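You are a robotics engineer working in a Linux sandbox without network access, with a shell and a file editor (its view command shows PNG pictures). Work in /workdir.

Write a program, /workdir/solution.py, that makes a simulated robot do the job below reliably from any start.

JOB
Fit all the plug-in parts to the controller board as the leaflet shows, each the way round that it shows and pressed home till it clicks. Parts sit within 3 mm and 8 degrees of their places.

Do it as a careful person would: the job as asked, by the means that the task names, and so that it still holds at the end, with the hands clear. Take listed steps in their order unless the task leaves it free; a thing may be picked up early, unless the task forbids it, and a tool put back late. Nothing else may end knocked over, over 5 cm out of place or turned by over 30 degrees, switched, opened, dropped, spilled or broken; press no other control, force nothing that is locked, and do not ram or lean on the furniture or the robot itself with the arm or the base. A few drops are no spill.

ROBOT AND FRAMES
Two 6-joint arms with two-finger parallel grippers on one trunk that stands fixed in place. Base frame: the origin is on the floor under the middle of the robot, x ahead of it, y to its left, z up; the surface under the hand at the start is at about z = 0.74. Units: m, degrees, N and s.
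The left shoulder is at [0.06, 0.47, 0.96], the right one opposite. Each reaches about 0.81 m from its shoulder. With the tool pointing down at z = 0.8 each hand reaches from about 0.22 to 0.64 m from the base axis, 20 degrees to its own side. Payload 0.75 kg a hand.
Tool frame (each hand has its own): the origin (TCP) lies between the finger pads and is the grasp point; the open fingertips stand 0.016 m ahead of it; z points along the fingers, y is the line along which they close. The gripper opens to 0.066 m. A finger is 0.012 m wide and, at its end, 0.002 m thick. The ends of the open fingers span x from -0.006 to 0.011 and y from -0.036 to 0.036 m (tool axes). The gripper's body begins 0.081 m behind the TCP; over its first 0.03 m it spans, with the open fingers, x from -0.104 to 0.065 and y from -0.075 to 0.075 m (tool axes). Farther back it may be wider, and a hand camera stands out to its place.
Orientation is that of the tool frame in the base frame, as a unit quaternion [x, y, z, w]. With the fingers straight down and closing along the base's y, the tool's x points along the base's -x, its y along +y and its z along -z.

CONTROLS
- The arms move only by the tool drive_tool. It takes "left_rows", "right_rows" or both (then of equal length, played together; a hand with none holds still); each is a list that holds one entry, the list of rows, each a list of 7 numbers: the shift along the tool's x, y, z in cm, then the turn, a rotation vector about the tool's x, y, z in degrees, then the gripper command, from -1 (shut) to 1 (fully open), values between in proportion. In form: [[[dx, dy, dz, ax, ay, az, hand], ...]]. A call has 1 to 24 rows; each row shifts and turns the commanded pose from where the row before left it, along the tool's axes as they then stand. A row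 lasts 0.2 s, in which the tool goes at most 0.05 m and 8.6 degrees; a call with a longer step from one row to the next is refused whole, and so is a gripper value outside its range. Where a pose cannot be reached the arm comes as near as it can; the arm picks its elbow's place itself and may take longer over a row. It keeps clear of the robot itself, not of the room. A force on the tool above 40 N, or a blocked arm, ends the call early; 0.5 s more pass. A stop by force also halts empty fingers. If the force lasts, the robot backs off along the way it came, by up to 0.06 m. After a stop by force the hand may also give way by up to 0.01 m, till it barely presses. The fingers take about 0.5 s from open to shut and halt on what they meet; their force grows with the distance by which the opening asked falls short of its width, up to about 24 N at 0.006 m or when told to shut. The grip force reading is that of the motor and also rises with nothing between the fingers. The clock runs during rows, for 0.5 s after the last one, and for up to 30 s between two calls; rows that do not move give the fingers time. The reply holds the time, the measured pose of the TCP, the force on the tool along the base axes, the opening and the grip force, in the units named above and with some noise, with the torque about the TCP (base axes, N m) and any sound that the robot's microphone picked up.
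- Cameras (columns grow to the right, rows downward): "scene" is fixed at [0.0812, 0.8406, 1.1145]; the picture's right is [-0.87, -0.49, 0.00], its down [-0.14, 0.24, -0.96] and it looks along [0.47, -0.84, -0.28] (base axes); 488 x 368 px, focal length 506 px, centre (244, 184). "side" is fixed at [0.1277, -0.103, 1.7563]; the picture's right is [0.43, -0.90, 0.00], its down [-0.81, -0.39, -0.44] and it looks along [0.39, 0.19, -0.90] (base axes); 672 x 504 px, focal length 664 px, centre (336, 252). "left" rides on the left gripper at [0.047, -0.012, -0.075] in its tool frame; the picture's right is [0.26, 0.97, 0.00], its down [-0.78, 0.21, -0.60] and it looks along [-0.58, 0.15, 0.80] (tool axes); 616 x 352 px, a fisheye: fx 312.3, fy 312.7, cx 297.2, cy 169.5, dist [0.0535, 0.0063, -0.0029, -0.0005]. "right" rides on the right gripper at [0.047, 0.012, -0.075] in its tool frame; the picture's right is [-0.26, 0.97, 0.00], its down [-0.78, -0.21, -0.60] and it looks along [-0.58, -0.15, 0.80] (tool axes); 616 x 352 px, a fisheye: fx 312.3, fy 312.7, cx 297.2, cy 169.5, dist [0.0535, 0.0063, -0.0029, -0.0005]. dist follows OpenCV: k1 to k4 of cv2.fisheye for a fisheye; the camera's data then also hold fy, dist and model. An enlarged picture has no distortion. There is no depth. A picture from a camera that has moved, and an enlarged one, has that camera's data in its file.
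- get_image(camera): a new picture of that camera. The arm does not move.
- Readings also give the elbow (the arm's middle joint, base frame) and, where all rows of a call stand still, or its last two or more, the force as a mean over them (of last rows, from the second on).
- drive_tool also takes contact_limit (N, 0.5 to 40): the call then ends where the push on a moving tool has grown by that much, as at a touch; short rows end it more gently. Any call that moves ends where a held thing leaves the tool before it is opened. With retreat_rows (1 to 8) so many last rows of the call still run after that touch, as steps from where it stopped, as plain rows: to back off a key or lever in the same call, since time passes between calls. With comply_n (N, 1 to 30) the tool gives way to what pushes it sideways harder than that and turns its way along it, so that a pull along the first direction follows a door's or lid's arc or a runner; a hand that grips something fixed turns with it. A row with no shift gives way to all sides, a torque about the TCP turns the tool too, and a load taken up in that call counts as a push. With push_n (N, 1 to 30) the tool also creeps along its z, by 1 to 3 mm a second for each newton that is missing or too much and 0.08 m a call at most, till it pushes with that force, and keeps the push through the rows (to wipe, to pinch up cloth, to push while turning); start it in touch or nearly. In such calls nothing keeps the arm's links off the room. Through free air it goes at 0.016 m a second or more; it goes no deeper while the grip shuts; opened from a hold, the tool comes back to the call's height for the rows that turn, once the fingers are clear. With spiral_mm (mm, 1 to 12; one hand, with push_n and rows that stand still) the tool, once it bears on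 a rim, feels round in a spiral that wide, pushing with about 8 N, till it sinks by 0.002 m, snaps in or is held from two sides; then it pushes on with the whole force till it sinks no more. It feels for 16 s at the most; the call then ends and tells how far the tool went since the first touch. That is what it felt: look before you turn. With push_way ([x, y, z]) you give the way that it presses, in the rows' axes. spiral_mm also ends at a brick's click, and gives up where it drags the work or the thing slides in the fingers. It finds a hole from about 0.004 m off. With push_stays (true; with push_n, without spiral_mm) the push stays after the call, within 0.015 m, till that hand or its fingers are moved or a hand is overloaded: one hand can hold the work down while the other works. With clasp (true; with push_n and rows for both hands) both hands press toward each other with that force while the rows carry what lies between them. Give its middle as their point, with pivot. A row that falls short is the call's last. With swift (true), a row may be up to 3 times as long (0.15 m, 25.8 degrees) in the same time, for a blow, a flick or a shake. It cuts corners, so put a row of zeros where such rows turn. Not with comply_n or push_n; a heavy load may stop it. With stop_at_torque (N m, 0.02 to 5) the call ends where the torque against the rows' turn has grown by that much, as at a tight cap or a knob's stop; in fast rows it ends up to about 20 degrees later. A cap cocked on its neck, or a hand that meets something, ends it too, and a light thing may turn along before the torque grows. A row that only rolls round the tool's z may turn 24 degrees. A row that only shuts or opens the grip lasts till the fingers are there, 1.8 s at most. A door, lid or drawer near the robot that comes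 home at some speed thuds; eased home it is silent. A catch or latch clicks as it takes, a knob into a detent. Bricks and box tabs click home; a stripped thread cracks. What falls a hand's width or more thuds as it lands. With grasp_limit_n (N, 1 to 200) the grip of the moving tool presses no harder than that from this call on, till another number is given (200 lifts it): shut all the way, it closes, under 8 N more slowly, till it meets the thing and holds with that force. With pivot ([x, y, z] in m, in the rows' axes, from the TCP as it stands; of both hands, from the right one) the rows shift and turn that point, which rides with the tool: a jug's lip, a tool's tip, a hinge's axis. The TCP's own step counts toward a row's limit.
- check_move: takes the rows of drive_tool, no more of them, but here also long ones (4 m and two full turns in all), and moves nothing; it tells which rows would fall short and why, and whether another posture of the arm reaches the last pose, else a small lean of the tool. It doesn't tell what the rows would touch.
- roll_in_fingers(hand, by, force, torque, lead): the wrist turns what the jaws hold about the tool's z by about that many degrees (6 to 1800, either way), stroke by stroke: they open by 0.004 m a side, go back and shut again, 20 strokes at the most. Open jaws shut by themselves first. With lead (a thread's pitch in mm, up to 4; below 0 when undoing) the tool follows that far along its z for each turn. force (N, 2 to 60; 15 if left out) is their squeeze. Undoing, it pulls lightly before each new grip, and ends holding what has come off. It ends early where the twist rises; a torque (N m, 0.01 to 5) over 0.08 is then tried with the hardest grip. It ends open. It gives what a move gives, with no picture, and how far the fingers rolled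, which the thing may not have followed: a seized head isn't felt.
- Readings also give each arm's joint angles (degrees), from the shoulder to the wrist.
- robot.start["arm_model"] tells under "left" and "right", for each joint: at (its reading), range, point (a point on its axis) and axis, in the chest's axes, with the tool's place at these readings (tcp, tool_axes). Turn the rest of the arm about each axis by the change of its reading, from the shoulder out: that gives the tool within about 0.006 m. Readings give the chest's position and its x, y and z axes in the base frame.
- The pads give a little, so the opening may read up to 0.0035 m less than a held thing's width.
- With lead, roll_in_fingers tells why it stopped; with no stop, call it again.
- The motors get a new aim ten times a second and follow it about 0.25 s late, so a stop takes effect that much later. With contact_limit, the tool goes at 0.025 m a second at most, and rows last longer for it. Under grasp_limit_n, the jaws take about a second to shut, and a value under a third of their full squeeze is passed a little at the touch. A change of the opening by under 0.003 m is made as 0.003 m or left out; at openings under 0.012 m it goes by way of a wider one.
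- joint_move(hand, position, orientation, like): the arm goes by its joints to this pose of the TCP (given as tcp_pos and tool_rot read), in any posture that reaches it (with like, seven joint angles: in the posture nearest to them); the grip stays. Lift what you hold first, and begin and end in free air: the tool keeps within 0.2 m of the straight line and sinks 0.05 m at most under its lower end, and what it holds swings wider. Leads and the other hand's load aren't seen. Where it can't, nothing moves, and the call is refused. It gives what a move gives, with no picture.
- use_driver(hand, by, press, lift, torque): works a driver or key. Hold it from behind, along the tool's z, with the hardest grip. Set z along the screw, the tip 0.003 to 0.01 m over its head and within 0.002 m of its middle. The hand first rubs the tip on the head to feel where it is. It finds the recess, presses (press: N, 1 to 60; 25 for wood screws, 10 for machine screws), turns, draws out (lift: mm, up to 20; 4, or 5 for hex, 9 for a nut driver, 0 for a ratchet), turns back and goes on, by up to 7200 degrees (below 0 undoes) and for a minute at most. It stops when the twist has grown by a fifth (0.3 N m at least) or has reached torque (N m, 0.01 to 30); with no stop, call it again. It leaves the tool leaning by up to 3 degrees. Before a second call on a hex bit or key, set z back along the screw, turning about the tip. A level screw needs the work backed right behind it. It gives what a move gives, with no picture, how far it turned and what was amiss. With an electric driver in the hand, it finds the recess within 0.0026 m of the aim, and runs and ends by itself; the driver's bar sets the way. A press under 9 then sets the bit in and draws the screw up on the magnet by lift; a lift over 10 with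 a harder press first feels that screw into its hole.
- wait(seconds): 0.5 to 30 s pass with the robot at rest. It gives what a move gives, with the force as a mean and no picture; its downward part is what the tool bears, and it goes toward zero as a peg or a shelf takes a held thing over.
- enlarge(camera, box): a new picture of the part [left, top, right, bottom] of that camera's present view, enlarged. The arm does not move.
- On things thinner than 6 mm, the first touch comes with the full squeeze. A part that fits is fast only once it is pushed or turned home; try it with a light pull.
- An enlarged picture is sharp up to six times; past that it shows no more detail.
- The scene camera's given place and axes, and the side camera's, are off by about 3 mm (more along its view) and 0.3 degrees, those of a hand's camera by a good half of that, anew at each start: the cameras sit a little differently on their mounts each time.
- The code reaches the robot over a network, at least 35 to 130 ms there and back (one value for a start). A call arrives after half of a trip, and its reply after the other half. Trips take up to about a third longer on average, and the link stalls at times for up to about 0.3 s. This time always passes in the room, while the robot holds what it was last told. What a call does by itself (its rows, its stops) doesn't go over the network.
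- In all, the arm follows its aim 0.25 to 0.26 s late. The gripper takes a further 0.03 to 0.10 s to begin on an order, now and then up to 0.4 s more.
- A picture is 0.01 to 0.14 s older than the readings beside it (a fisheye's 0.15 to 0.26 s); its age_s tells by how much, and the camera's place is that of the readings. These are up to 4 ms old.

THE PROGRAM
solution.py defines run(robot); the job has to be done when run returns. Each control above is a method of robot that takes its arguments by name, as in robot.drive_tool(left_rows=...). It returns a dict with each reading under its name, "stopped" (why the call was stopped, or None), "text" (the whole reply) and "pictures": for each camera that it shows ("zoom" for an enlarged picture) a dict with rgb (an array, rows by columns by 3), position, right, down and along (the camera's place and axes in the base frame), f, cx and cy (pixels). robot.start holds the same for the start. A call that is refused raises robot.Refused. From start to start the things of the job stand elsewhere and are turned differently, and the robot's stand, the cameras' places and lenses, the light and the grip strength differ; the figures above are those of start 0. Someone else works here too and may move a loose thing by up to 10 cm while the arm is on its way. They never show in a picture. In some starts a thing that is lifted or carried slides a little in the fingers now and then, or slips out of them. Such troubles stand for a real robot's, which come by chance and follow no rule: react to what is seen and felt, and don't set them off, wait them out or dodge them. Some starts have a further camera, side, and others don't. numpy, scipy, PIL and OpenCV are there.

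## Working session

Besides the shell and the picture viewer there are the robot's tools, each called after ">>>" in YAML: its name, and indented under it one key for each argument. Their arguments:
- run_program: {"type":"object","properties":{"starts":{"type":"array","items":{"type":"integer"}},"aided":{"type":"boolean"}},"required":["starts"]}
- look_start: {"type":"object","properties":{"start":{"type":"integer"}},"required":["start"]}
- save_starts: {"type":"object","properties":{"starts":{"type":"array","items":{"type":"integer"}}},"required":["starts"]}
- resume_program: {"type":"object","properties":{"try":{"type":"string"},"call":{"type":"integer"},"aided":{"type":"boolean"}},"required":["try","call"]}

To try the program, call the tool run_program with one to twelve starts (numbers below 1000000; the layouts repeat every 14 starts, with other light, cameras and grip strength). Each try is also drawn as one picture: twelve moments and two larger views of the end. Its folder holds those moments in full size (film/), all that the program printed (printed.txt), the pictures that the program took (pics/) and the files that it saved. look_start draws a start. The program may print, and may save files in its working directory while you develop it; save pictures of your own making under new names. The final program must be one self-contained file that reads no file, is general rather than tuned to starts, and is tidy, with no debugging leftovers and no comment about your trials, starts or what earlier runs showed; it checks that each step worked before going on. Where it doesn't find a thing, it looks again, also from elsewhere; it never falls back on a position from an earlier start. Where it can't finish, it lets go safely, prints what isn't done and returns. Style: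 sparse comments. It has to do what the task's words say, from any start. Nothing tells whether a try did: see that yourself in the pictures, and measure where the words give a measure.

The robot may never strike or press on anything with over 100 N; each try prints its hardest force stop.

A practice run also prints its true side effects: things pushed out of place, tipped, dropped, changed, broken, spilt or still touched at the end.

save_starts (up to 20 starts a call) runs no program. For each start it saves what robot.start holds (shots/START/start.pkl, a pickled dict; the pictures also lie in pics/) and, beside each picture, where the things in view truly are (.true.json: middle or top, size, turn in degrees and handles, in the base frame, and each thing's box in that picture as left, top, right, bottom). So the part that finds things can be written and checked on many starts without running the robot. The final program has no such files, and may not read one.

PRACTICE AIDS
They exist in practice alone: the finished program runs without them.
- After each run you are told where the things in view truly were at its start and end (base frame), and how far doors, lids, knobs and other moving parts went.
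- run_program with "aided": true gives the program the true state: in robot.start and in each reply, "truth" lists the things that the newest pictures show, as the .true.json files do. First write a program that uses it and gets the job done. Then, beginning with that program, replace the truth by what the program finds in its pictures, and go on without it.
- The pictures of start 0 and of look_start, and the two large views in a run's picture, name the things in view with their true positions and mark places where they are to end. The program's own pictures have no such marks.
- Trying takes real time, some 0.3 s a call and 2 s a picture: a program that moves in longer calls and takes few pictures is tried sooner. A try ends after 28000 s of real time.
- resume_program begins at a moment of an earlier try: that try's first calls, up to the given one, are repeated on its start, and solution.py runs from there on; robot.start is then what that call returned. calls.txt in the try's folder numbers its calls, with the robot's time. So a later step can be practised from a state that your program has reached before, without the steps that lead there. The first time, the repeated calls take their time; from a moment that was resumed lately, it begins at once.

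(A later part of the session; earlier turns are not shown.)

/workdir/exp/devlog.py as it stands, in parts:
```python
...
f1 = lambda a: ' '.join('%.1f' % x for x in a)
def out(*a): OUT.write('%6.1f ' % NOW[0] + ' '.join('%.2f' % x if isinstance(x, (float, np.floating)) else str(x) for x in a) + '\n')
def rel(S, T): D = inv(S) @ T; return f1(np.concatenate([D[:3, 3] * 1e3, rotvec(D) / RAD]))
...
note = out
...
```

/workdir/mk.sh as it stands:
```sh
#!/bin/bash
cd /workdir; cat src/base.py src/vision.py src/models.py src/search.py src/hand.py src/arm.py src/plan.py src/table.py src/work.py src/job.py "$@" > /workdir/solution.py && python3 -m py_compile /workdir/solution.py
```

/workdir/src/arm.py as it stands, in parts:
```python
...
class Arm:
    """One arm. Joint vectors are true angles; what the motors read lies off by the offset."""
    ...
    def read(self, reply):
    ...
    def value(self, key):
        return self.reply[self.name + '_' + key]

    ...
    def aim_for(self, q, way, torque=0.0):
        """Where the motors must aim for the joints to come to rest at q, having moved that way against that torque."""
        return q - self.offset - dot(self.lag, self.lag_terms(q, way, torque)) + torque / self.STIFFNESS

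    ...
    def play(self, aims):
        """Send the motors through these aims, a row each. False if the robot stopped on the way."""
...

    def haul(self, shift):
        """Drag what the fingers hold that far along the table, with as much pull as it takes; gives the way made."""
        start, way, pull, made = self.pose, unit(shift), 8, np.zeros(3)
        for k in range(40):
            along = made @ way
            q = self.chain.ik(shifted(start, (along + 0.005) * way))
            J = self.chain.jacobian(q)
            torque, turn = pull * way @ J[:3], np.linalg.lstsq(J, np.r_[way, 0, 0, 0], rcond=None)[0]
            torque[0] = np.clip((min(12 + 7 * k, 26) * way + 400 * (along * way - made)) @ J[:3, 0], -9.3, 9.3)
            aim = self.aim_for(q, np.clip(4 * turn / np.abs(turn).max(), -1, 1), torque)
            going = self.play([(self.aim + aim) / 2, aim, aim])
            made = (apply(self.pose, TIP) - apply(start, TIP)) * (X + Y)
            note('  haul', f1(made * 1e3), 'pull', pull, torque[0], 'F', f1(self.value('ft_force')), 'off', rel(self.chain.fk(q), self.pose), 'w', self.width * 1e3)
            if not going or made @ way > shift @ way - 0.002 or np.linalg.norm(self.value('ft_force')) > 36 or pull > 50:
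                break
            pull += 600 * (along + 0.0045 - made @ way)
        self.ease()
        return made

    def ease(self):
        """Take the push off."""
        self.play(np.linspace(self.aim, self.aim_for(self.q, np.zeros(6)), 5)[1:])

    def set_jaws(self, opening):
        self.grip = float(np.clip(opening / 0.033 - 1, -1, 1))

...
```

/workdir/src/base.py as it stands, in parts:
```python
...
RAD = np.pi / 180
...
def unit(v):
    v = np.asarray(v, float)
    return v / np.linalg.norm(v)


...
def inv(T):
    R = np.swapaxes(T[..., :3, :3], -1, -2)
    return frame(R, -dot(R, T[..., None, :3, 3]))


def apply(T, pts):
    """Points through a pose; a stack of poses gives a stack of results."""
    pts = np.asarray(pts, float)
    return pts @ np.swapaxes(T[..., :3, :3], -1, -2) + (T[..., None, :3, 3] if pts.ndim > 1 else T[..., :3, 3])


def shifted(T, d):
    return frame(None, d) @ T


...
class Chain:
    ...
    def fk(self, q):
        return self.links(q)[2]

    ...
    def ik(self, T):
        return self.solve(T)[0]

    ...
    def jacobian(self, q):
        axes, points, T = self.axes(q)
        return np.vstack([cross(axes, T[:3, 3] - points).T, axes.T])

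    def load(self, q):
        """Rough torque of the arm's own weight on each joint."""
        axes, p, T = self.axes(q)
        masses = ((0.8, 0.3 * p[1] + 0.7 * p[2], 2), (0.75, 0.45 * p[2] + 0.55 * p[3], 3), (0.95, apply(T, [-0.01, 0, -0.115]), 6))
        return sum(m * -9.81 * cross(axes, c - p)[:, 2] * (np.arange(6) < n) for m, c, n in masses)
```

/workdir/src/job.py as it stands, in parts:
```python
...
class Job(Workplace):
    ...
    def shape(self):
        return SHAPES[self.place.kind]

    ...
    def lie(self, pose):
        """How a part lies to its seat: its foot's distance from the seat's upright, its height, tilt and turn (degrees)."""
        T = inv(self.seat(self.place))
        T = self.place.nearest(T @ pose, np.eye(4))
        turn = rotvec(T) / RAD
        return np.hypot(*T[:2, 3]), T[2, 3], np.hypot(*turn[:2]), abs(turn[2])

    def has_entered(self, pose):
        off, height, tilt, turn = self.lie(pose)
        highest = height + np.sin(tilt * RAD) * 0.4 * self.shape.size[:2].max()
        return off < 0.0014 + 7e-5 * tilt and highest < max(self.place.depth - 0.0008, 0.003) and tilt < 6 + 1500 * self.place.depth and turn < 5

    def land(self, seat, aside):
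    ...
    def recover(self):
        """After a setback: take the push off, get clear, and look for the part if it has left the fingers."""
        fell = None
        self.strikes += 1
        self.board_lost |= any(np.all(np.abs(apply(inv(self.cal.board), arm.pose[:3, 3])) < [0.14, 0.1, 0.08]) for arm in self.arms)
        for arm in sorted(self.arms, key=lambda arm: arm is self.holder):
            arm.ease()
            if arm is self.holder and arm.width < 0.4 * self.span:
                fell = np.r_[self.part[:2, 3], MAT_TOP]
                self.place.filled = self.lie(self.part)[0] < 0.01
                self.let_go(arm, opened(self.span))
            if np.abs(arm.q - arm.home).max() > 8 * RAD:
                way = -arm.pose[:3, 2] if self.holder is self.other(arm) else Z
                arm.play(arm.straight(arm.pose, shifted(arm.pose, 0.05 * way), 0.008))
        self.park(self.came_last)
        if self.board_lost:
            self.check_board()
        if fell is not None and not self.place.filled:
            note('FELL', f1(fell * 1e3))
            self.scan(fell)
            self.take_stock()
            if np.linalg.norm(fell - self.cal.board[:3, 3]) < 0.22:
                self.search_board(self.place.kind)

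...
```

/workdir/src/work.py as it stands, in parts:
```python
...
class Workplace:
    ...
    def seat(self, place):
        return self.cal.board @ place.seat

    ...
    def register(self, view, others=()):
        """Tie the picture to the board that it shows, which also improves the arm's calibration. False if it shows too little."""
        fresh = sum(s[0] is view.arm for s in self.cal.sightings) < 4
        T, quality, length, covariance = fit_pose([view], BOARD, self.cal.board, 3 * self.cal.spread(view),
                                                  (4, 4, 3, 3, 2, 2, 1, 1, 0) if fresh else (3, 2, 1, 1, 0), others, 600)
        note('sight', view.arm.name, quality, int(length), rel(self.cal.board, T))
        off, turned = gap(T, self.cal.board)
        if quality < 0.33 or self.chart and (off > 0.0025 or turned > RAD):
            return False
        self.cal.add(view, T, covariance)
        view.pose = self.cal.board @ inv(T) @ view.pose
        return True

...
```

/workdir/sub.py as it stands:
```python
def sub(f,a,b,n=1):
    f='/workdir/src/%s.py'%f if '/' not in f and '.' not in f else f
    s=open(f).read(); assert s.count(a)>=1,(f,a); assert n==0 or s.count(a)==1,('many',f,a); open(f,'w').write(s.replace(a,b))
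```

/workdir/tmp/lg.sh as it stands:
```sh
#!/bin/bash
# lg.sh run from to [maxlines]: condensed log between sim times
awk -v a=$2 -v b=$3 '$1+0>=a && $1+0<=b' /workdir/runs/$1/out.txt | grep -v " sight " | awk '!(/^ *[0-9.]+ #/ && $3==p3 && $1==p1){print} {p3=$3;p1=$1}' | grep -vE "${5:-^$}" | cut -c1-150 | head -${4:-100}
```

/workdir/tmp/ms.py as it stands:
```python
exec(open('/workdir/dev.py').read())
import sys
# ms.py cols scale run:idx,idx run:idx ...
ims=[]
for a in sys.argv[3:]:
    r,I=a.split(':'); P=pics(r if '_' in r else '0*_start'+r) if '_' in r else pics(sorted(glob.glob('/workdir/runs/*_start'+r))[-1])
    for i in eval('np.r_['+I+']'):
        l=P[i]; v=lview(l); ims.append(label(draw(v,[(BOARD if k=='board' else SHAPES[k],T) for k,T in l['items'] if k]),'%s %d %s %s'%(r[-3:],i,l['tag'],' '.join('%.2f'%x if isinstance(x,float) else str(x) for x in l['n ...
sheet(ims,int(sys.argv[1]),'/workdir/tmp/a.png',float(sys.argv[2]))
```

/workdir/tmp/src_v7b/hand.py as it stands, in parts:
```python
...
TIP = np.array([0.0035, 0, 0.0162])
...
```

```bash
cd /workdir && p(){ awk -v a=$2 -v b=$3 '$1>=a && $1<=b' runs/037_start$1/out.txt | grep -E "haul|!!" | cut -c1-120 | awk 'NR%2==1 || /!!/'; echo; }; p 347 215 263; p 347 263 301; p 336 286 336; p 345 693 736; p 345 170 233 | head -14
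```

```text
 235.5   haul -0.1 0.3 0.0 pull 8 2.57 F 16.1 -8.1 0.0 off 1.4 -4.2 0.9 1.2 0.2 0.2 w 4.30
 237.8   haul -0.1 0.6 0.0 pull 13.26 5.66 F 17.9 -5.1 -0.6 off 1.3 -4.2 0.9 1.7 0.2 0.3 w 4.30
 240.2   haul -0.1 0.6 0.0 pull 18.65 5.69 F 17.5 -4.2 -0.5 off 1.3 -4.2 0.9 1.7 -0.1 0.5 w 4.30
 242.5   haul -0.2 0.6 0.0 pull 24.01 5.68 F 13.6 -3.2 0.4 off 1.3 -4.2 0.9 1.9 0.1 0.7 w 4.60
 244.8   haul -0.2 0.7 0.0 pull 29.32 5.69 F 16.0 -4.9 1.6 off 1.3 -4.3 0.9 1.9 0.2 0.5 w 4.60
 247.2   haul -0.3 0.8 0.0 pull 34.67 5.69 F 19.3 -5.5 4.4 off 1.2 -4.3 0.8 1.9 0.2 0.4 w 4.60
 249.4   haul -0.3 0.8 0.0 pull 40.11 5.72 F 17.7 -5.2 5.7 off 1.2 -4.1 0.8 2.2 0.3 -0.0 w 4.60
 251.8   haul -0.7 0.7 0.0 pull 45.45 5.74 F 19.0 -6.1 7.1 off 1.4 -3.8 0.8 2.3 0.2 -0.0 w 4.60
 254.1   haul -0.7 0.7 0.0 pull 50.68 5.66 F 19.9 -7.5 8.7 off 1.4 -4.0 0.9 2.4 0.4 0.1 w 4.60

 275.1   haul -0.1 0.4 -0.0 pull 8 2.38 F 14.8 -8.2 0.1 off 1.4 -4.2 0.4 1.1 0.8 -0.1 w 23.30
 277.4   haul -0.2 0.5 -0.0 pull 13.23 5.23 F 16.2 -3.4 0.3 off 1.4 -4.3 0.5 1.2 0.6 -0.1 w 23.30
 279.8   haul -0.3 0.5 -0.0 pull 18.55 5.23 F 14.8 -2.6 -0.6 off 1.4 -4.3 0.5 1.5 0.7 -0.0 w 23.30
 282.1   haul -0.3 0.8 0.0 pull 23.88 5.30 F 13.3 -2.0 0.2 off 1.2 -4.4 0.3 1.5 0.7 -0.0 w 23.30
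 284.4   haul -0.3 0.8 -0.0 pull 29.27 5.29 F 12.4 -1.5 1.6 off 1.2 -4.3 0.4 1.7 0.9 -0.0 w 23.30
 286.7   haul -0.3 0.8 -0.0 pull 34.65 5.31 F 17.4 -5.2 4.4 off 1.1 -4.4 0.4 1.7 0.9 -0.0 w 23.30
 289.0   haul -0.3 0.9 -0.0 pull 39.97 5.32 F 20.9 -5.5 5.8 off 1.1 -4.4 0.4 1.8 1.1 -0.2 w 23.30
 291.3   haul -0.4 1.0 0.0 pull 45.34 5.32 F 19.2 -5.4 7.1 off 1.0 -4.3 0.4 1.9 1.2 -0.2 w 23.30
 293.6   haul -0.5 1.0 -0.0 pull 50.74 5.32 F 14.0 -0.1 9.8 off 0.9 -4.2 0.5 1.8 1.3 -0.2 w 23.30

 303.8   haul -0.1 -0.1 0.0 pull 8 3.01 F 15.6 8.3 0.2 off 1.3 4.2 1.2 -1.1 0.3 0.3 w 24.50
 306.1   haul -0.1 -0.0 0.0 pull 13.32 6.55 F 17.2 4.7 -0.8 off 1.3 4.1 1.4 -1.7 0.5 0.3 w 24.60
 308.5   haul -0.2 -0.2 0.0 pull 18.65 6.55 F 12.9 0.8 -0.3 off 1.3 4.1 1.3 -1.9 0.5 0.4 w 24.60
 310.8   haul -0.2 -0.1 0.0 pull 24.04 6.55 F 13.7 2.1 1.5 off 1.5 4.1 1.3 -2.0 0.4 0.4 w 24.60
 313.1   haul -0.3 -0.1 0.0 pull 29.43 6.55 F 14.9 3.0 3.4 off 1.4 3.9 1.3 -2.1 0.4 0.6 w 24.60
 315.4   haul -0.3 -0.1 0.0 pull 34.79 6.52 F 14.3 2.3 5.8 off 1.4 4.0 1.3 -2.2 0.4 0.6 w 24.60
 317.8   haul -0.2 0.2 0.0 pull 40.34 6.47 F 10.8 -1.3 9.6 off 1.7 3.7 1.3 -2.4 0.4 0.6 w 24.60
 320.2   haul -0.2 0.2 0.0 pull 45.72 6.47 F 13.7 1.6 10.3 off 1.7 3.8 1.3 -2.5 0.5 0.6 w 24.60
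 322.5   haul -0.3 0.1 0.0 pull 51.11 6.47 F 9.4 -0.7 12.5 off 1.7 3.7 1.3 -2.5 0.4 0.8 w 24.60

 706.4   haul 0.4 -0.3 -0.0 pull 8 -1.88 F -15.6 9.7 4.6 off -1.4 3.8 -0.9 -1.3 -0.5 0.1 w 4.40
 708.9   haul 0.4 -0.7 -0.0 pull 13.10 -4.13 F -18.6 7.4 2.1 off -1.2 4.2 -0.9 -1.7 -0.3 -0.0 w 4.40
 711.4   haul 0.4 -0.6 -0.0 pull 18.42 -4.17 F -18.8 7.3 -1.6 off -1.5 4.2 -0.7 -1.8 -0.3 -0.1 w 4.40
 713.9   haul 0.6 -0.6 -0.0 pull 23.77 -4.15 F -20.9 7.1 -1.8 off -1.5 4.1 -0.7 -1.9 -0.4 0.0 w 4.40
 716.4   haul 0.6 -0.6 -0.0 pull 29.16 -4.15 F -15.1 5.3 -1.1 off -1.6 4.1 -0.7 -2.1 -0.6 -0.0 w 4.40
 718.9   haul 0.7 -0.8 -0.0 pull 34.52 -4.15 F -20.2 8.1 -6.1 off -1.4 4.0 -0.6 -2.1 -0.6 0.1 w 4.40
 721.4   haul 0.7 -0.8 -0.0 pull 39.87 -4.17 F -18.1 6.7 -7.2 off -1.5 4.0 -0.6 -2.4 -0.5 0.2 w 4.40
 723.9   haul 0.9 -1.1 -0.0 pull 45.08 -4.20 F -18.5 7.9 -8.6 off -1.1 4.0 -0.7 -2.4 -0.6 0.1 w 4.40
 726.4   haul 3.6 -1.6 0.0 pull 50.21 -4.20 F -20.7 8.4 -13.3 off 0.2 1.9 -1.9 -2.2 -0.6 0.3 w 4.40

 187.1   haul -0.4 0.8 0.0 pull 8 2.91 F 19.9 -10.3 -5.1 off 0.7 -4.2 0.1 1.0 0.4 0.1 w 4.40
 189.5   haul -0.5 1.2 0.0 pull 12.89 6.49 F 24.5 -6.9 -0.3 off 0.6 -4.7 -0.0 1.5 0.2 0.1 w 4.40
 192.1   haul -0.7 1.2 0.0 pull 18.24 6.52 F 26.8 -8.4 -0.3 off 0.5 -4.6 0.2 1.3 0.1 0.1 w 4.40
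 194.6   haul -4.5 3.0 0.0 pull 22.07 6.51 F 28.0 -10.1 -0.6 off -0.1 -3.4 -0.7 1.2 0.1 0.1 w 4.40
 197.1   haul -7.4 4.4 0.0 pull 25.49 6.66 F 28.9 -9.0 0.2 off -0.4 -3.6 -0.9 1.0 0.0 0.2 w 4.40
 199.6   haul -12.4 6.5 0.0 pull 28.29 6.77 F 28.2 -10.4 0.6 off -0.8 -2.7 -1.6 0.9 0.0 -0.0 w 4.40
 202.1   haul -16.4 8.0 0.0 pull 31.34 6.92 F 28.8 -9.0 0.0 off -1.0 -2.6 -1.9 0.7 -0.0 0.1 w 4.40
 204.6   haul -22.2 10.6 0.0 pull 33.80 7.05 F 28.6 -9.3 0.8 off -1.8 -1.4 -2.7 0.6 0.1 -0.1 w 4.40
 207.1   haul -28.6 13.7 0.0 pull 34.26 7.19 F 30.4 -9.5 0.7 off -2.4 -2.9 -2.9 0.5 -0.1 -0.0 w 4.40
 209.6   haul -35.2 16.4 0.0 pull 35.27 7.36 F 30.1 -9.7 0.5 off -2.5 -3.2 -3.6 0.8 -0.1 -0.2 w 4.40
 212.1   haul -41.0 18.3 0.0 pull 37.51 7.45 F 30.7 -8.3 1.7 off -2.8 -2.4 -3.7 0.5 -0.1 -0.1 w 4.40
 214.6   haul -47.9 21.3 0.0 pull 37.95 7.47 F 30.4 -9.0 1.6 off -3.3 -3.4 -3.8 0.6 0.1 -0.2 w 4.40
 217.2   haul -54.2 23.7 0.0 pull 39.34 7.58 F 31.6 -6.9 3.0 off -3.5 -3.4 -4.2 0.7 -0.2 -0.2 w 4.40
 219.7   haul -60.9 26.3 0.0 pull 40.34 7.70 F 31.9 -8.9 1.7 off -3.9 -3.8 -4.4 0.5 -0.1 -0.3 w 4.40
```

```bash
cd /workdir && ls -t tmp/*.py | head -12; cat exp/devarm.py | head -40; for s in 347:235.5 336:303.8 345:706.4; do awk -v t=${s#*:} '{for(i=1;i<=NF;i++) if ($i+0>t-3 && $i+0<t+0.1 && i>1 && i<6) {print substr($0,1,100); break}}' runs/037_start${s%:*}/calls.txt | head -4; done; head -3 runs/037_start347/calls.txt | cut -c1-150
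```

```text
tmp/some.py
tmp/t1.py
tmp/e3.py
tmp/e2.py
tmp/ch.py
tmp/e1.py
tmp/t5.py
tmp/t4.py
tmp/solution_033.py
tmp/c2.py
tmp/c1.py
tmp/t3.py
import pickle, time
np.set_printoptions(precision=4,suppress=True,linewidth=200)
LOG=[]
class DArm:
    def __init__(s, robot, h):
        s.robot,s.h=robot,h
        s.chain=Chain(robot.start['arm_model'][h], np.array([0,0,0.96]))
        s.read(robot.start); s.cmd=s.pose.copy(); s.qc=s.q.copy(); s.grip=1.0
    def read(s,r):
        s.r=r
        s.pose=frame(Rotation.from_quat(r[s.h+'_tool_rot']).as_matrix(), r[s.h+'_tcp_pos'])
        s.q=np.array(r[s.h+'_joint angles'])[Chain.USED]*RAD
    def rows(s,poses,grip=None,**kw):
        if grip is not None: s.grip=grip
        for k in range(0,len(poses),24):
            rows=[]
            for T in poses[k:k+24]:
                D=inv(s.cmd)@T
                rows.append([*(D[:3,3]*100).tolist(),*(rotvec(D)/RAD).tolist(),s.grip]); s.cmd=T.copy()
            r=s.robot.drive_tool(**{s.h+'_rows':[rows]},**kw); s.read(r)
            q=s.chain.nearest(s.cmd,s.qc)
            if q is not None: s.qc=q
            LOG.append(dict(kind='move',h=s.h,cmd=s.cmd.copy(),qc=s.qc.copy(),r={k:v for k,v in r.items() if k not in('truth',)}))
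            if r['stopped']: print('STOP',r['stopped']); break
        return r
    def line(s,T,step=0.03,hold=1,**kw):
        d,a=gap(s.cmd,T); n=int(max(1,np.ceil(max(d/step,a/(7*RAD)))))
        A=s.cmd.copy()
        return s.rows([blend(A,T,(i+1)/n) for i in range(n)]+[T]*hold,**kw)
    def joints(s,q,hold=1,**kw):
        q0=s.qc.copy(); n=1
        while True:
            P=[s.chain.fk(q0+(q-q0)*i/n) for i in range(n+1)]
            g=np.array([gap(a,b) for a,b in zip(P,P[1:])])
            if g[:,0].max()<0.04 and g[:,1].max()<7.5*RAD and np.abs(q-q0).max()/n<12*RAD: break
            n+=1
        s.qc=q.copy()
        return s.rows(P[1:]+[P[-1]]*hold,**kw)
    def go(s,T,**kw):
        q=s.chain.nearest(T,s.qc,3*RAD)
151 233.0 s drive_tool
152 234.3 s drive_tool
153 235.5 s drive_tool
188 301.3 s drive_tool
189 302.6 s drive_tool
190 303.8 s drive_tool
410 703.8 s drive_tool
411 705.1 s drive_tool
412 706.4 s drive_tool
1 1.7 s joint_move
2 3.4 s joint_move
3 6.0 s drive_tool
```

```bash
cd /workdir && cat > tmp/e4.py <<'EOF'
old = open('src/arm.py').read()
a, b = old.index('    def haul(self'), old.index('    def ease(self):')
new = '''    def haul(self, shift):
        """Drag what the fingers hold that far along the table, each joint leading by as much as it takes; gives the way made."""
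        start, way, made = self.pose, unit(shift), np.zeros(3)
        lead = 22 * way @ self.chain.jacobian(self.q)[:3] / self.STIFFNESS
        for k in range(40):
            q = self.chain.ik(shifted(start, (made @ way + 0.005) * way))
            lead = np.clip(lead, -6.2 * RAD, 6.2 * RAD)
            going = self.play(np.linspace(self.aim, self.aim_for(q, np.zeros(6)) + lead, 4)[1:])
            made = (apply(self.pose, TIP) - apply(start, TIP)) * (X + Y)
            note('  haul', f1(made * 1e3), 'lead', f1(lead / RAD), 'F', f1(self.value('ft_force')), 'off', rel(self.chain.fk(q), self.pose), 'w', self.width * 1e3)
            if not going or not 0.001 * k - 0.012 < made @ way < shift @ way - 0.002 or np.linalg.norm(self.value('ft_force')) > 36:
                break
            lead += 0.6 * (q - self.q)
        self.ease()
        return made

'''
open('src/arm.py', 'w').write(old[:a] + new + old[b:])
EOF
python3 tmp/e4.py; cat > tmp/hx.py <<'EOF'
def run(robot):
    st = robot.start
    try:
        if 'arm_model' not in st or 'left' not in st.get('pictures', {}):
            s0 = pickle.load(open('/workdir/shots/0/start.pkl', 'rb'))
            st.setdefault('arm_model', s0['arm_model']); st['pictures'] = s0['pictures']
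        name = 'left' if st['left_gripper_width'] < 0.04 and st['left_tcp_pos'][2] < 0.82 else 'right'
        arm = Arm(robot, name); arm.set_jaws(0)
        shift = {233: (-80, 32, 0), 234: (-80, 32, 0), 302: (-36, -16, 0), 705: (38.7, -18, 0)}[int(st['time'])]
        made = arm.haul(np.array(shift) / 1000)
    except Exception: out(traceback.format_exc())
EOF
./mk.sh exp/devlog.py tmp/hx.py
```

```text
(no output)
```

>>> resume_program:
  try: "037_start347"
  call: 152

```text
start 347: the program ran to its end; ended at 264 s after 25 calls; force stops 0; side effects: cb board is still touched; picture: runs/038_start347/film.png
truly, at the start (base frame, m): controller board middle [0.577, 0.017, 0.772], turned 3.0 degrees; red driver module middle [0.727, 0.351, 0.747], turned -16.0 degrees; heat sink middle [0.693, 0.409, 0.748], turned -93.0 degrees; green terminal plug middle [0.491, 0.256, 0.758], turned -160.0 degrees; purple driver module middle [0.575, 0.396, 0.759], turned 28.0 degrees; heat sink middle [0.507, 0.306, 0.76], turned -167.0 degrees; green terminal plug middle [0.393, 0.387, 0.746], turned 0.0 degrees; blue driver module middle [0.59, 0.205, 0.759], turned -87.0 degrees; heat sink middle [0.515, 0.21, 0.76], turned 54.0 degrees; green terminal plug middle [0.495, 0.157, 0.758], turned 111.0 degrees; yellow driver module middle [0.607, 0.16, 0.759], turned 171.0 degrees; heat sink middle [0.669, 0.166, 0.76], turned -151.0 degrees; green terminal plug middle [0.432, 0.004, 0.758], turned 11.0 degrees; teal processor module middle [0.675, -0.169, 0.759], turned -81.0 degrees; white regulator module middle [0.54, -0.27, 0.761], turned -104.0 degrees; orange relay middle [0.615, -0.09, 0.76], turned 169.0 degrees
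truly, at the end (base frame, m): controller board middle [0.497, 0.049, 0.772], turned 3.0 degrees; red driver module middle [0.727, 0.351, 0.747], turned -16.0 degrees; heat sink middle [0.693, 0.409, 0.748], turned -93.0 degrees; green terminal plug middle [0.49, 0.256, 0.758], turned -160.0 degrees; purple driver module middle [0.574, 0.396, 0.759], turned 28.0 degrees; heat sink middle [0.506, 0.306, 0.76], turned -167.0 degrees; green terminal plug middle [0.393, 0.387, 0.746], turned 0.0 degrees; blue driver module middle [0.589, 0.205, 0.759], turned -87.0 degrees; heat sink middle [0.514, 0.21, 0.76], turned 54.0 degrees; green terminal plug middle [0.494, 0.158, 0.758], turned 111.0 degrees; yellow driver module middle [0.606, 0.16, 0.759], turned 171.0 degrees; heat sink middle [0.668, 0.166, 0.76], turned -151.0 degrees; green terminal plug middle [0.476, -0.114, 0.758], turned 74.0 degrees; teal processor module middle [0.674, -0.169, 0.759], turned -81.0 degrees; white regulator module middle [0.539, -0.27, 0.761], turned -104.0 degrees; orange relay middle [0.614, -0.09, 0.76], turned 169.0 degrees
```

>>> resume_program:
  try: "037_start336"
  call: 189

```text
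start 336: the program ran to its end; ended at 316 s after 11 calls; force stops 0; side effects: cb board is still touched; picture: runs/039_start336/film.png
truly, at the start (base frame, m): controller board middle [0.559, 0.03, 0.772], turned -90.0 degrees; red driver module middle [0.631, 0.382, 0.759], turned 159.0 degrees; heat sink middle [0.547, 0.268, 0.76], turned 130.0 degrees; green terminal plug middle [0.444, 0.16, 0.758], turned -56.0 degrees; purple driver module middle [0.617, 0.273, 0.759], turned 42.0 degrees; heat sink middle [0.673, 0.327, 0.76], turned 122.0 degrees; green terminal plug middle [0.424, 0.044, 0.758], turned 131.0 degrees; blue driver module middle [0.513, 0.221, 0.759], turned -23.0 degrees; heat sink middle [0.611, 0.216, 0.76], turned 135.0 degrees; green terminal plug middle [0.442, 0.112, 0.758], turned 76.0 degrees; yellow driver module middle [0.673, 0.24, 0.759], turned 44.0 degrees; heat sink middle [0.643, 0.169, 0.76], turned -150.0 degrees; green terminal plug middle [0.428, 0.276, 0.758], turned -90.0 degrees; teal processor module middle [0.614, -0.166, 0.759], turned 124.0 degrees; white regulator module middle [0.646, -0.303, 0.761], turned -125.0 degrees; orange relay middle [0.509, -0.191, 0.76], turned 132.0 degrees
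truly, at the end (base frame, m): controller board middle [0.523, 0.015, 0.772], turned -89.0 degrees; red driver module middle [0.63, 0.382, 0.759], turned 159.0 degrees; heat sink middle [0.547, 0.268, 0.76], turned 130.0 degrees; green terminal plug middle [0.474, 0.184, 0.758], turned -57.0 degrees; purple driver module middle [0.617, 0.273, 0.759], turned 42.0 degrees; heat sink middle [0.673, 0.327, 0.76], turned 122.0 degrees; green terminal plug middle [0.448, 0.215, 0.758], turned -30.0 degrees; blue driver module middle [0.513, 0.221, 0.759], turned -23.0 degrees; heat sink middle [0.611, 0.216, 0.76], turned 135.0 degrees; green terminal plug middle [0.468, 0.323, 0.758], turned 106.0 degrees; yellow driver module middle [0.673, 0.24, 0.759], turned 44.0 degrees; heat sink middle [0.643, 0.169, 0.76], turned -150.0 degrees; green terminal plug middle [0.428, 0.276, 0.758], turned -90.0 degrees; teal processor module middle [0.614, -0.166, 0.759], turned 124.0 degrees; white regulator module middle [0.646, -0.303, 0.761], turned -125.0 degrees; orange relay middle [0.509, -0.191, 0.76], turned 132.0 degrees
```

```bash
cd /workdir && for d in $(ls -td runs/* | head -2); do echo $d; cut -c1-140 $d/out.txt | head -42; done
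```

```text
runs/039_start336
 303.9   haul -3.4 -1.6 0.0 lead 3.9 0.8 1.4 -0.2 0.8 0.0 F 22.6 12.8 -1.5 off 0.5 1.1 -0.1 -0.4 -0.0 -0.2 w 24.60
 305.1   haul -7.0 -3.5 0.0 lead 3.8 0.9 1.4 -0.1 1.1 0.0 F 24.0 14.0 -2.1 off 0.4 0.9 -0.4 -0.5 0.1 -0.2 w 24.50
 306.2   haul -10.9 -4.8 0.0 lead 3.8 1.0 1.1 -0.2 1.4 0.3 F 22.7 11.5 -0.9 off 0.7 0.8 -0.4 -0.3 0.3 -0.3 w 24.50
 307.6   haul -14.6 -6.7 0.0 lead 3.8 1.1 1.0 -0.5 1.7 0.7 F 18.5 9.1 -2.1 off 0.7 0.9 -0.5 -0.2 -0.2 -0.2 w 24.50
 308.7   haul -18.7 -8.8 0.0 lead 3.8 1.1 1.0 -0.2 1.8 0.6 F 21.7 11.3 -1.2 off 0.4 0.6 -0.8 0.1 -0.1 -0.3 w 24.60
 309.9   haul -22.8 -10.6 0.0 lead 3.8 1.1 1.3 0.0 1.6 0.5 F 23.4 13.3 -1.2 off 0.7 0.8 -1.1 0.1 -0.1 -0.1 w 24.50
 311.1   haul -26.2 -12.2 0.0 lead 3.9 1.1 1.5 0.2 1.3 0.3 F 22.8 12.6 -1.7 off 0.6 1.5 -0.8 0.1 0.1 0.1 w 24.60
 312.2   haul -30.2 -14.0 0.0 lead 3.9 1.0 1.8 0.3 1.1 0.1 F 23.6 12.1 -1.1 off 0.7 0.9 -1.2 -0.1 0.2 0.3 w 24.60
 313.4   haul -33.8 -15.6 0.0 lead 4.0 1.1 1.7 0.2 1.1 0.1 F 22.2 12.2 -0.9 off 0.7 1.1 -1.2 -0.2 0.3 0.3 w 24.60
 314.6   haul -37.0 -16.8 0.0 lead 4.1 1.1 1.7 -0.1 1.1 0.1 F 21.0 10.3 -2.4 off 1.0 1.6 -0.7 -0.3 0.1 0.3 w 24.60
runs/038_start347
 235.6   haul -2.6 1.6 0.0 lead 3.3 0.8 1.4 -0.3 0.8 -0.0 F 24.1 -9.6 -2.9 off 0.6 -1.8 0.0 0.8 -0.3 0.0 w 4.30
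 236.7   haul -5.2 2.5 0.0 lead 3.2 0.9 1.4 -0.0 1.3 -0.3 F 24.1 -9.6 -3.6 off 0.8 -2.0 0.0 0.8 -0.2 0.1 w 4.30
 237.9   haul -8.4 3.6 0.0 lead 3.1 0.9 1.4 0.2 1.8 -0.5 F 25.0 -9.4 -3.7 off 0.7 -1.5 -0.0 0.4 0.1 -0.0 w 4.30
 239.0   haul -11.0 5.1 0.0 lead 3.1 0.9 1.4 0.2 2.0 -0.5 F 24.0 -9.6 -3.6 off 0.6 -2.0 -0.3 0.2 0.0 -0.0 w 4.30
 240.2   haul -16.0 7.3 0.0 lead 3.1 0.8 1.7 0.3 1.9 -0.6 F 23.6 -9.2 -3.0 off -0.2 0.0 -1.2 -0.2 0.0 -0.1 w 4.30
 241.4   haul -19.8 9.0 0.0 lead 3.2 0.9 1.7 0.3 1.8 -0.6 F 24.3 -9.3 -2.6 off 0.1 -1.2 -0.9 -0.1 0.1 -0.1 w 4.30
 242.5   haul -23.9 10.8 0.0 lead 3.3 0.8 1.9 0.3 1.6 -0.7 F 24.0 -9.5 -2.9 off 0.2 -0.9 -1.4 0.0 0.2 -0.1 w 4.30
 243.7   haul -27.6 12.5 0.0 lead 3.4 0.9 1.9 0.2 1.5 -0.6 F 23.3 -9.5 -2.7 off 0.3 -1.3 -1.5 0.1 0.2 -0.2 w 4.10
 244.8   haul -31.0 13.9 0.0 lead 3.5 0.9 1.9 0.0 1.5 -0.7 F 23.1 -9.4 -2.5 off 0.2 -1.7 -1.2 0.3 0.2 -0.2 w 4.30
 246.0   haul -34.4 15.3 0.0 lead 3.6 1.0 1.8 -0.1 1.6 -0.6 F 23.9 -8.8 -1.4 off 0.4 -1.7 -1.5 0.5 0.3 0.0 w 4.30
 247.1   haul -38.1 16.6 0.0 lead 3.7 1.1 1.6 -0.5 1.9 -0.2 F 24.0 -8.5 -1.4 off 0.5 -1.3 -1.5 0.3 0.1 -0.1 w 4.30
 248.3   haul -40.1 17.3 0.0 lead 3.7 1.2 1.5 -0.6 2.0 -0.1 F 24.4 -9.0 -2.3 off 1.1 -3.0 -0.9 0.4 0.2 -0.1 w 4.10
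 249.4   haul -43.3 18.8 0.0 lead 3.8 1.2 1.8 -0.5 2.0 -0.3 F 24.2 -8.3 -1.7 off 0.6 -1.8 -1.5 0.2 0.0 -0.1 w 4.30
 250.6   haul -46.9 20.1 0.0 lead 3.9 1.2 1.9 -0.5 2.0 -0.4 F 24.5 -9.1 -1.0 off 0.6 -1.5 -1.5 0.2 0.0 0.0 w 4.30
 251.7   haul -50.2 21.3 0.0 lead 4.0 1.3 1.9 -0.4 2.0 -0.5 F 25.0 -8.4 -2.4 off 0.9 -1.7 -1.5 0.3 0.1 -0.0 w 4.10
 252.9   haul -55.0 23.2 0.0 lead 4.0 1.4 1.9 -0.4 2.1 -0.5 F 23.6 -7.7 -0.9 off 0.3 -0.2 -1.9 0.3 0.2 -0.0 w 4.30
 254.0   haul -57.9 24.3 0.0 lead 4.1 1.6 1.6 -0.7 2.3 -0.2 F 23.7 -8.0 -0.7 off 1.3 -2.1 -1.5 0.1 -0.1 -0.0 w 4.30
 255.2   haul -60.4 25.4 0.0 lead 4.2 1.6 1.8 -0.4 2.2 -0.6 F 24.4 -8.2 0.1 off 1.3 -2.4 -1.5 0.2 0.1 -0.1 w 4.10
 256.3   haul -63.9 26.7 0.0 lead 4.2 1.7 2.1 -0.2 2.2 -0.8 F 24.2 -8.5 -0.4 off 1.1 -1.5 -1.7 0.2 0.1 -0.1 w 4.30
 257.5   haul -65.5 27.2 0.0 lead 4.3 1.8 2.1 -0.2 2.2 -0.9 F 26.1 -8.3 0.2 off 1.9 -3.3 -1.2 0.4 0.3 0.1 w 4.30
 258.8   haul -69.1 28.4 0.0 lead 4.4 1.7 2.4 -0.3 2.2 -0.9 F 23.4 -9.1 -0.6 off 1.2 -1.2 -1.6 0.3 0.5 0.1 w 4.10
 260.0   haul -72.6 29.5 0.0 lead 4.5 1.9 2.2 -0.8 2.3 -0.4 F 27.7 -8.4 0.8 off 1.6 -1.4 -1.5 0.1 0.4 -0.1 w 4.30
 261.1   haul -75.9 31.2 0.0 lead 4.6 1.9 2.2 -1.0 2.2 -0.2 F 24.4 -8.7 0.5 off 1.4 -1.4 -1.7 -0.0 0.2 -0.1 w 4.30
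 262.3   haul -80.2 33.3 0.0 lead 4.7 2.0 2.4 -1.0 2.0 -0.3 F 25.1 -8.0 0.3 off 0.5 -0.6 -1.8 0.2 0.1 0.1 w 4.30
```

```bash
cd /workdir && python3 - <<'EOF'
from sub import sub
sub('job', "if cost[free] > now - 0.005:", "if cost[free] > now - 0.005 or np.linalg.norm(shifts[free]) < 0.008:")
EOF
cat tmp/l2.sh; tmp/l2.sh 037_start348 221 530 90 'down|step|sight|view|spot|survey' | cut -c1-170
```

```text
#!/bin/bash
# l2.sh run from to [max] [exclude]
/workdir/tmp/lg.sh $1 $2 $3 100000 "  down|view|slip|stops so far: [0-9]+$|${5:-^$}" | sed -E 's/ to [-0-9. ]+bias/ b/; s/ rot [-0-9. ]+sh/ sh/; s/ up [-0-9. ]+q/ q/; s/ w [0-9.]+$//; s/-0\.0/0/g; s/ 0\.0/ 0/g; s/^ *([0-9]+)\.[0-9]/\1/' | awk '{$1=$1};1' | cut -c1-135 | head -${4:-80}
221 #19 check right 0.67 29.8 21.3 -0.1 0 0.1 -1.7
221 shift -8.3 10.4 0 708.32 free -8.3 10.4 0 708.32 now 710.85 705.58 away -31.7 -18.4 0
221 ===== processor cpu 9.92 MB 201
234 #20 part right processor 0.58 0.93 580 0
234 pick left inf right inf
234 pick left inf right inf
234 pick left inf right 5.6
234 pick left inf right 7.1
234 grasp right 23.00 tilt 3.47 in part 4.00 q 34.2 52.0 62.4 -1.1 62.2 6.2
247 #23 hover right 0.60 0.97 0 -0.2 0.1 -0.1 0.2 0.2
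255 settled 1.09 0.6 0.1 -0.9 0 0 -0.3
257 grip 23.00 22.40
260 #24 held right 0.55 0.89 131 0.1 0 0.3 0.6 0.8 -0.3
260 direct right inf
260 stop 5.56 across 15.50
266 #25 held right 0.62 1.01 160 0 0 0.5 -0.3 0.4 -0.3
295 #26 part right processor 0.59 0.96 575 0
295 pick left 3.1 right 8.5
295 pick left 4.6 right 10.0
295 grasp left 23.00 tilt 44.33 in part 44.00 q 45.3 41.4 103.2 88.4 29.7 55.0
309 #29 hover left 0.57 0.97 -0.7 -0.2 0.4 0 0 0.2
316 settled 1.30 0.4 -0.8 -0.8 0.4 -0.2 0
318 grip 23.00 22.40
321 #30 held left 0.65 1.05 175 0.7 0.4 0.7 1.4 -3.8 -1.1
321 direct left 2.06
333 insert left tilt 47.56 q 51.5 61.6 52.5 -52.3 41.8 -103.2
343 #31 held left 0.44 0.70 181 -0.8 0.2 -1.4 -1.2 3.1 0
356 #33 held left 0.45 0.70 170 -1.9 0 5.3 0.6 13.4 -0.1
356 after False -0.4 0 5.6 -0.9 12.6 -0.7
362 #35 held left 0.43 0.69 164 -0.2 -0.1 0.2 0.1 0.1 0.3
379 #37 held left 0.44 0.68 149 -1.6 0 4.6 -0.4 11.1 0.2
379 after False -0.2 0 5.3 -0.5 10.6 -0.5
385 #39 held left 0.54 0.83 221 0.1 0.1 -0.5 0.4 -0.2 -0.1
388 direct left inf
388 stop 5.68 across 11.08
410 #41 held left 0.66 1.04 144 -1.3 0.1 1.2 2.0 5.3 1.1
435 #42 part right processor 0.59 0.96 590 0
435 pick left 3.0 right 9.3
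435 pick left 4.5 right 10.8
435 grasp left 23.00 tilt 48.47 in part 48.00 q 46.2 43.5 100.2 92.8 32.3 -128.6
449 #45 hover left 0.57 0.94 -0.1 -0.1 0.1 0.1 -0.3 0.2
456 settled 0.76 0.4 0.4 0 -0.5 0.3 -0.2
459 grip 23.00 22.40
462 #46 held left 0.50 0.75 60 0.1 0.1 -0.2 1.0 -0.5 -0.2
462 direct left 0.26
470 insert left tilt 48.16 q 49.8 64.7 45.1 -48.9 42.1 70.4
471 TIGHT right -22.06 least 2.94
478 #47 held left 0.48 0.72 124 -0.2 -0.2 -0.2 -1.3 -0.2 0.1
493 SETBACK the board is not seen where it was
507 !! left None stopped in row 3 (left hand): the held thing left the tool; the commanded pose is now the measured one
507 SETBACK the left arm was stopped
521 #49 check right 0.66 8.5 -13.7 -0.2 0.1 0.1 7.5
521 FELL 577.2 94.1 752.0
```

```bash
cd /workdir && awk '$1>=470 && $1<=560' runs/037_start348/out.txt | cut -c1-170 | head -50; python3 tmp/ms.py 4 0.6 348:47,48,49,53 2>&1 | tail -2
```

```text
 470.0 insert left tilt 48.16 q 49.8 64.7 45.1 -48.9 42.1 70.4
 471.5 view right far 0.15 cost 3.38 ray -0.1 1.0 -0.2
 471.5 TIGHT right -22.06 least 2.94
 478.6 sight left 0.44 627 0.1 -0.3 -0.3 -0.1 0.1 -0.0
 478.6 sight right 0.43 663 -0.2 -0.1 -0.5 -0.0 0.0 0.0
 478.6 #47 held left 0.48 0.72 124 -0.2 -0.2 -0.2 -1.3 -0.2 0.1 w 22.40
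 478.6 #48 held right 0.48 0.72 124 -0.2 -0.2 -0.2 -1.3 -0.2 0.1 w 22.40
 481.7   down -0.1 0.0 -0.4 rot 0.2 0.4 0.0 bias 0.0 0.0 0.0 0.0 0.0 0.0
 482.9   step 7 to 0.0 0.0 bias -0.5 0.0 miss 0.1 0.2 5.1 F -2.9 -0.4 8.0 rot 0.3 -0.1 -0.2 sh 63.7
 484.1   step 11 to 0.0 0.0 bias -0.6 -0.1 miss 0.1 0.4 4.6 F 2.0 -0.8 11.5 rot 0.6 -0.1 -0.4 sh 64.4
 485.2   step 15 to 0.0 0.0 bias -0.6 -0.2 miss 0.0 0.5 3.1 F 1.9 -0.1 14.9 rot 0.2 -0.2 -0.3 sh 64.9
 486.4   step 19 to 0.0 0.0 bias -0.6 -0.4 miss -0.4 0.4 1.2 F -2.5 -1.0 18.1 rot 0.3 -0.1 -0.4 sh 65.7
 487.6   step 23 to 0.0 0.0 bias -0.5 -0.6 miss -0.4 0.5 1.0 F -1.9 -1.3 23.0 rot 0.4 -0.1 -0.4 sh 66.6
 488.8   step 27 to 0.0 0.0 bias -0.3 -0.8 miss -0.4 0.5 0.9 F -6.7 1.1 25.4 rot 0.5 -0.2 -0.4 sh 67.4
 490.2   step 30 to 0.0 0.0 bias -0.0 -1.1 miss -0.1 0.4 -0.1 F -12.1 1.8 28.6 rot 0.5 -0.1 -0.3 sh 68.1
 493.9 sight left 0.32 370 -0.2 -0.0 -0.1 -0.1 0.1 0.1
 493.9 sight right 0.30 557 -0.1 0.1 -0.6 -0.1 0.0 -0.0
 493.9 SETBACK the board is not seen where it was
 507.2 !! left None stopped in row 3 (left hand): the held thing left the tool; the commanded pose is now the measured one
 507.2 SETBACK the left arm was stopped
 521.5 #49 check right 0.66 8.5 -13.7 -0.2 0.1 0.1 7.5
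 521.5 FELL 577.2 94.1 752.0
 530.5 #50 survey left
 541.3 sight right 0.60 3360 0.6 -1.0 0.1 -0.1 0.0 -0.0
 541.3 #51 strays right processor 0.75 -78.9 -53.9 29.0 0.62 -49.5 -54.2 29.0
 544.2 sight right 0.68 3534 0.1 -0.9 0.3 -0.1 -0.1 -0.0
 544.2 #52 strays right processor 0.75 -78.9 -53.9 29.0 0.62 -49.5 -54.2 29.0 0.65 -50.9 -54.2 29.0
 544.2 spot processor 589.9 48.1 782.0 True 0.10 0.09 0.09 0.09 0.09 0.06
```

```bash
cd /workdir && python3 - <<'EOF'
from sub import sub
sub('work', "if quality < 0.33 or self.chart and (off > 0.0025 or turned > RAD):", "if quality < 0.26 or (off > 0.0025 or turned > RAD if self.chart else quality < 0.33):")
sub('job', "if arm is self.holder and arm.width < 0.4 * self.span:", "if arm is self.holder and (arm.width < 0.4 * self.span or self.has_entered(self.part)):")
sub('job', '''        off, height, tilt, turn = self.lie(pose)
        highest = height + np.sin(tilt * RAD) * 0.4 * self.shape.size[:2].max()
        return off < 0.0014 + 7e-5 * tilt and highest < max(self.place.depth - 0.0008, 0.003) and tilt < 6 + 1500 * self.place.depth and turn < 5
''', '''        """Whether the part stands in its socket with all of its foot, or with one end deep."""
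        (off, height, tilt, turn), depth = self.lie(pose), self.place.depth
        highest = height + np.sin(tilt * RAD) * 0.4 * self.shape.size[:2].max()
        lowest = apply(inv(self.seat(self.place)) @ pose, self.shape.hull)[:, 2].min()
        deep = highest < max(depth - 0.0008, 0.003) or max(height, lowest + 0.004) < depth
        return deep and off < 0.0014 + 7e-5 * tilt and tilt < 6 + 1500 * depth and turn < 5
''')
EOF
tmp/l2.sh 037_start340 388 760 75 'sight|spot|survey|hover|settled|grip' | cut -c1-120 | awk '!/step (11|19|27)/'
```

```text
388 ===== blue fuse cpu 23.72 MB 269
406 #35 part right blue fuse 0.67 1.06 213 0
406 pick left inf right 7.5
406 pick left inf right 9.0
406 pick left 7.3 right 6.9
406 pick left 8.8 right 8.4
406 grasp right 19.00 tilt 29.92 in part 120.00 q 61.8 45.2 86.5 -36.8 56.8 -62.4
430 #39 held right 0.77 1.16 53 0 0.6 0.6 7.7 0.1 -0.3
430 direct right inf
430 stop 11.05 across 4.22
453 #40 held right 0.55 0.94 65 -0.2 4.1 -0.4 4.9 0.7 1.1
455 direct right inf
455 stop inf across 4.29
477 #42 held right 0.61 1.00 72 -0.1 0.2 0.3 2.9 0.1 0.3
477 offer 0.84 0.2 0 0.1 0.1 0 0.1
493 #44 held left 0.50 0.50 1 0.8 0.3 0.2 1.3 -8.7 0
493 direct left 04
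505 insert left tilt 4.61 q 53.1 53.1 54.3 -5.2 70.9 -121.8
513 #45 held left 0.57 0.82 17 -0.9 -0.6 1.9 -1.5 12.2 -0.7
517 #47 held left 0.74 1.02 27 1.7 0.4 -0.4 0 -3.6 0.4
525 step 7 b -0.4 0 miss 0.3 -0.1 8.8 F 2.3 -0.5 12.8 sh 56.8
526 step 7 b -0.5 0.1 miss 0.3 -0.1 8.8 F 2.0 0.2 11.8 sh 56.6
527 step 7 b -0.9 0.3 miss 0.2 -0.2 8.9 F -4.2 0.2 8.8 sh 56.5
528 step 7 b -1.1 0.6 miss 0.3 -0.2 8.8 F 4.1 0 13.0 sh 56.5
529 step 7 b -1.5 0.9 miss 0.2 -0.1 8.9 F -4.3 -0.8 7.4 sh 56.3
538 step 7 b -0.9 0 miss 0.3 -0.1 8.8 F 3.0 -0.5 11.8 sh 56.8
539 step 7 b -1.0 0.1 miss 0.4 -0.1 8.8 F 5.3 0.5 11.1 sh 56.5
540 step 7 b -1.5 0.2 miss 0.3 -0.2 8.8 F 3.8 0.6 9.0 sh 56.2
542 step 7 b -1.8 0.5 miss 0.4 -0.1 8.7 F 4.9 1.1 10.8 sh 56.3
543 step 7 b -2.2 0.7 miss 0.3 -0.2 8.8 F 4.3 0.4 8.8 sh 56.1
553 step 7 b -1.3 0 miss 0.3 0.1 8.9 F 1.6 0.4 12.0 sh 56.5
554 step 7 b -1.4 0 miss 0.2 0.1 8.9 F 3.4 1.0 11.8 sh 56.4
555 step 7 b -1.7 -0.1 miss 0.4 0.1 8.9 F 2.9 0.3 12.7 sh 56.4
557 step 7 b -1.9 -0.2 miss 0.3 0 8.9 F 2.9 1.0 8.9 sh 56.1
558 step 7 b -2.3 -0.2 miss 0.3 0.1 8.9 F 5.4 -0.2 10.7 sh 56.1
566 step 7 b -0.8 0 miss 0.8 -0.4 8.9 F -5.1 -1.2 8.0 sh 56.6
570 #49 held left 0.71 0.95 22 0.8 -0.4 0.9 -0.2 0.2 0.4
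570 after False 1.3 0.5 9.8 0.1 0.5 0.2
575 #51 held left 0.74 0.97 23 0.3 0.1 -0.3 0.3 -0.2 0.3
582 step 7 b -2.4 0 miss -0.2 1.0 9.2 F -1.5 0.8 8.8 sh 57.1
583 step 7 b -2.1 -0.1 miss -0.1 0.9 9.2 F -1.6 0.7 9.3 sh 57.2
584 step 7 b -1.5 -0.3 miss 0.1 0.9 9.2 F -8.6 -0.4 8.7 sh 57.4
586 step 7 b -1.3 -0.3 miss 0 0.9 9.4 F -8.4 0.4 7.5 sh 57.4
587 step 7 b -1.1 -0.4 miss 0 0.9 9.4 F -8.4 0.5 8.1 sh 57.5
595 step 7 b -1.7 0 miss 0.1 0.8 9.5 F -7.5 0.1 8.4 sh 57.3
596 step 7 b -1.2 0 miss 0.2 0.7 9.5 F -8.8 0.3 8.2 sh 57.4
598 step 7 b -0.9 0.1 miss 0.3 0.7 9.5 F -8.2 -0.7 6.7 sh 57.6
599 step 7 b -0.8 0.1 miss 1.3 0.8 9.3 F 2.3 -1.3 12.8 sh 57.6
607 step 7 b -1.9 0 miss 0.6 0.8 9.4 F -0.9 0 11.2 sh 57.3
608 step 7 b -1.9 0 miss 0.8 0.9 9.3 F 4.3 1.7 12.0 sh 57.2
610 step 7 b -2.1 0 miss 0.6 0.8 9.4 F -1.0 -0.1 6.6 sh 56.9
611 step 7 b -2.1 0 miss 0.6 0.8 9.3 F 0.7 0.1 10.2 sh 57.2
612 step 7 b -2.3 0 miss 0.6 0.8 9.3 F -0.4 0.7 10.9 sh 57.1
623 step 7 b -1.5 0 miss 0.7 0.6 9.0 F 0.7 0.3 12.3 sh 57.0
624 step 7 b -1.8 0.2 miss 0.6 0.7 9.0 F 1.4 0.3 11.0 sh 56.9
625 step 7 b -2.0 0.4 miss 0.6 0.7 9.0 F 0 -0.2 10.3 sh 56.8
626 step 7 b -2.2 0.6 miss 0.6 0.7 9.0 F 0.6 0.8 11.4 sh 56.8
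627 step 7 b -2.4 0.7 miss 0.6 0.6 9.0 F 4.9 -0.3 10.6 sh 56.7
631 #53 held left 0.71 0.93 22 0.1 -0.3 0.5 -0.2 0.6 -0.4
631 after False -3.3 3.9 15.0 1.0 1.2 -0.4
636 #55 held left 0.73 1.01 25 0.4 0.2 0.1 0.1 -0.1 -0.3
648 step 7 b -2.0 0 miss 0.6 0.2 9.5 F 4.7 0 11.8 sh 57.3
649 step 7 b -2.1 0 miss 0.6 0.1 9.5 F -3.0 0.4 7.3 sh 57.1
650 step 7 b -2.4 0.2 miss 0.6 0.1 9.5 F -2.8 0.7 8.6 sh 57.2
651 step 7 b -2.7 0.4 miss 0.5 0.1 9.5 F -2.8 0 9.8 sh 57.1
653 step 7 b -2.9 0.5 miss 0.6 0.1 9.5 F 5.5 0.2 10.2 sh 57.0
661 step 7 b -2.5 0 miss 0.2 0.3 9.5 F -2.1 -0.4 9.5 sh 57.1
662 step 7 b -2.4 -0.1 miss 0.4 0.3 9.5 F -1.9 0.9 9.0 sh 57.1
664 step 7 b -2.4 -0.2 miss 0.4 0.3 9.5 F 4.5 0.5 11.9 sh 57.1
665 step 7 b -2.5 -0.3 miss 0.4 0.3 9.5 F 3.8 0.2 12.5 sh 57.1
666 step 7 b -2.6 -0.4 miss 0.4 0.3 9.5 F 3.1 0.6 13.1 sh 57.1
674 step 7 b -2.9 0 miss 0 0.5 9.3 F -1.0 1.2 9.5 sh 56.9
675 step 7 b -2.5 -0.3 miss 0.1 0.4 9.4 F -0.7 0.1 10.3 sh 57.0
677 step 7 b -2.2 -0.6 miss 0 0.3 9.4 F -7.4 0 7.0 sh 57.1
678 step 7 b -1.8 -0.8 miss 0.1 0.4 9.4 F -7.1 0.2 7.7 sh 57.2
```

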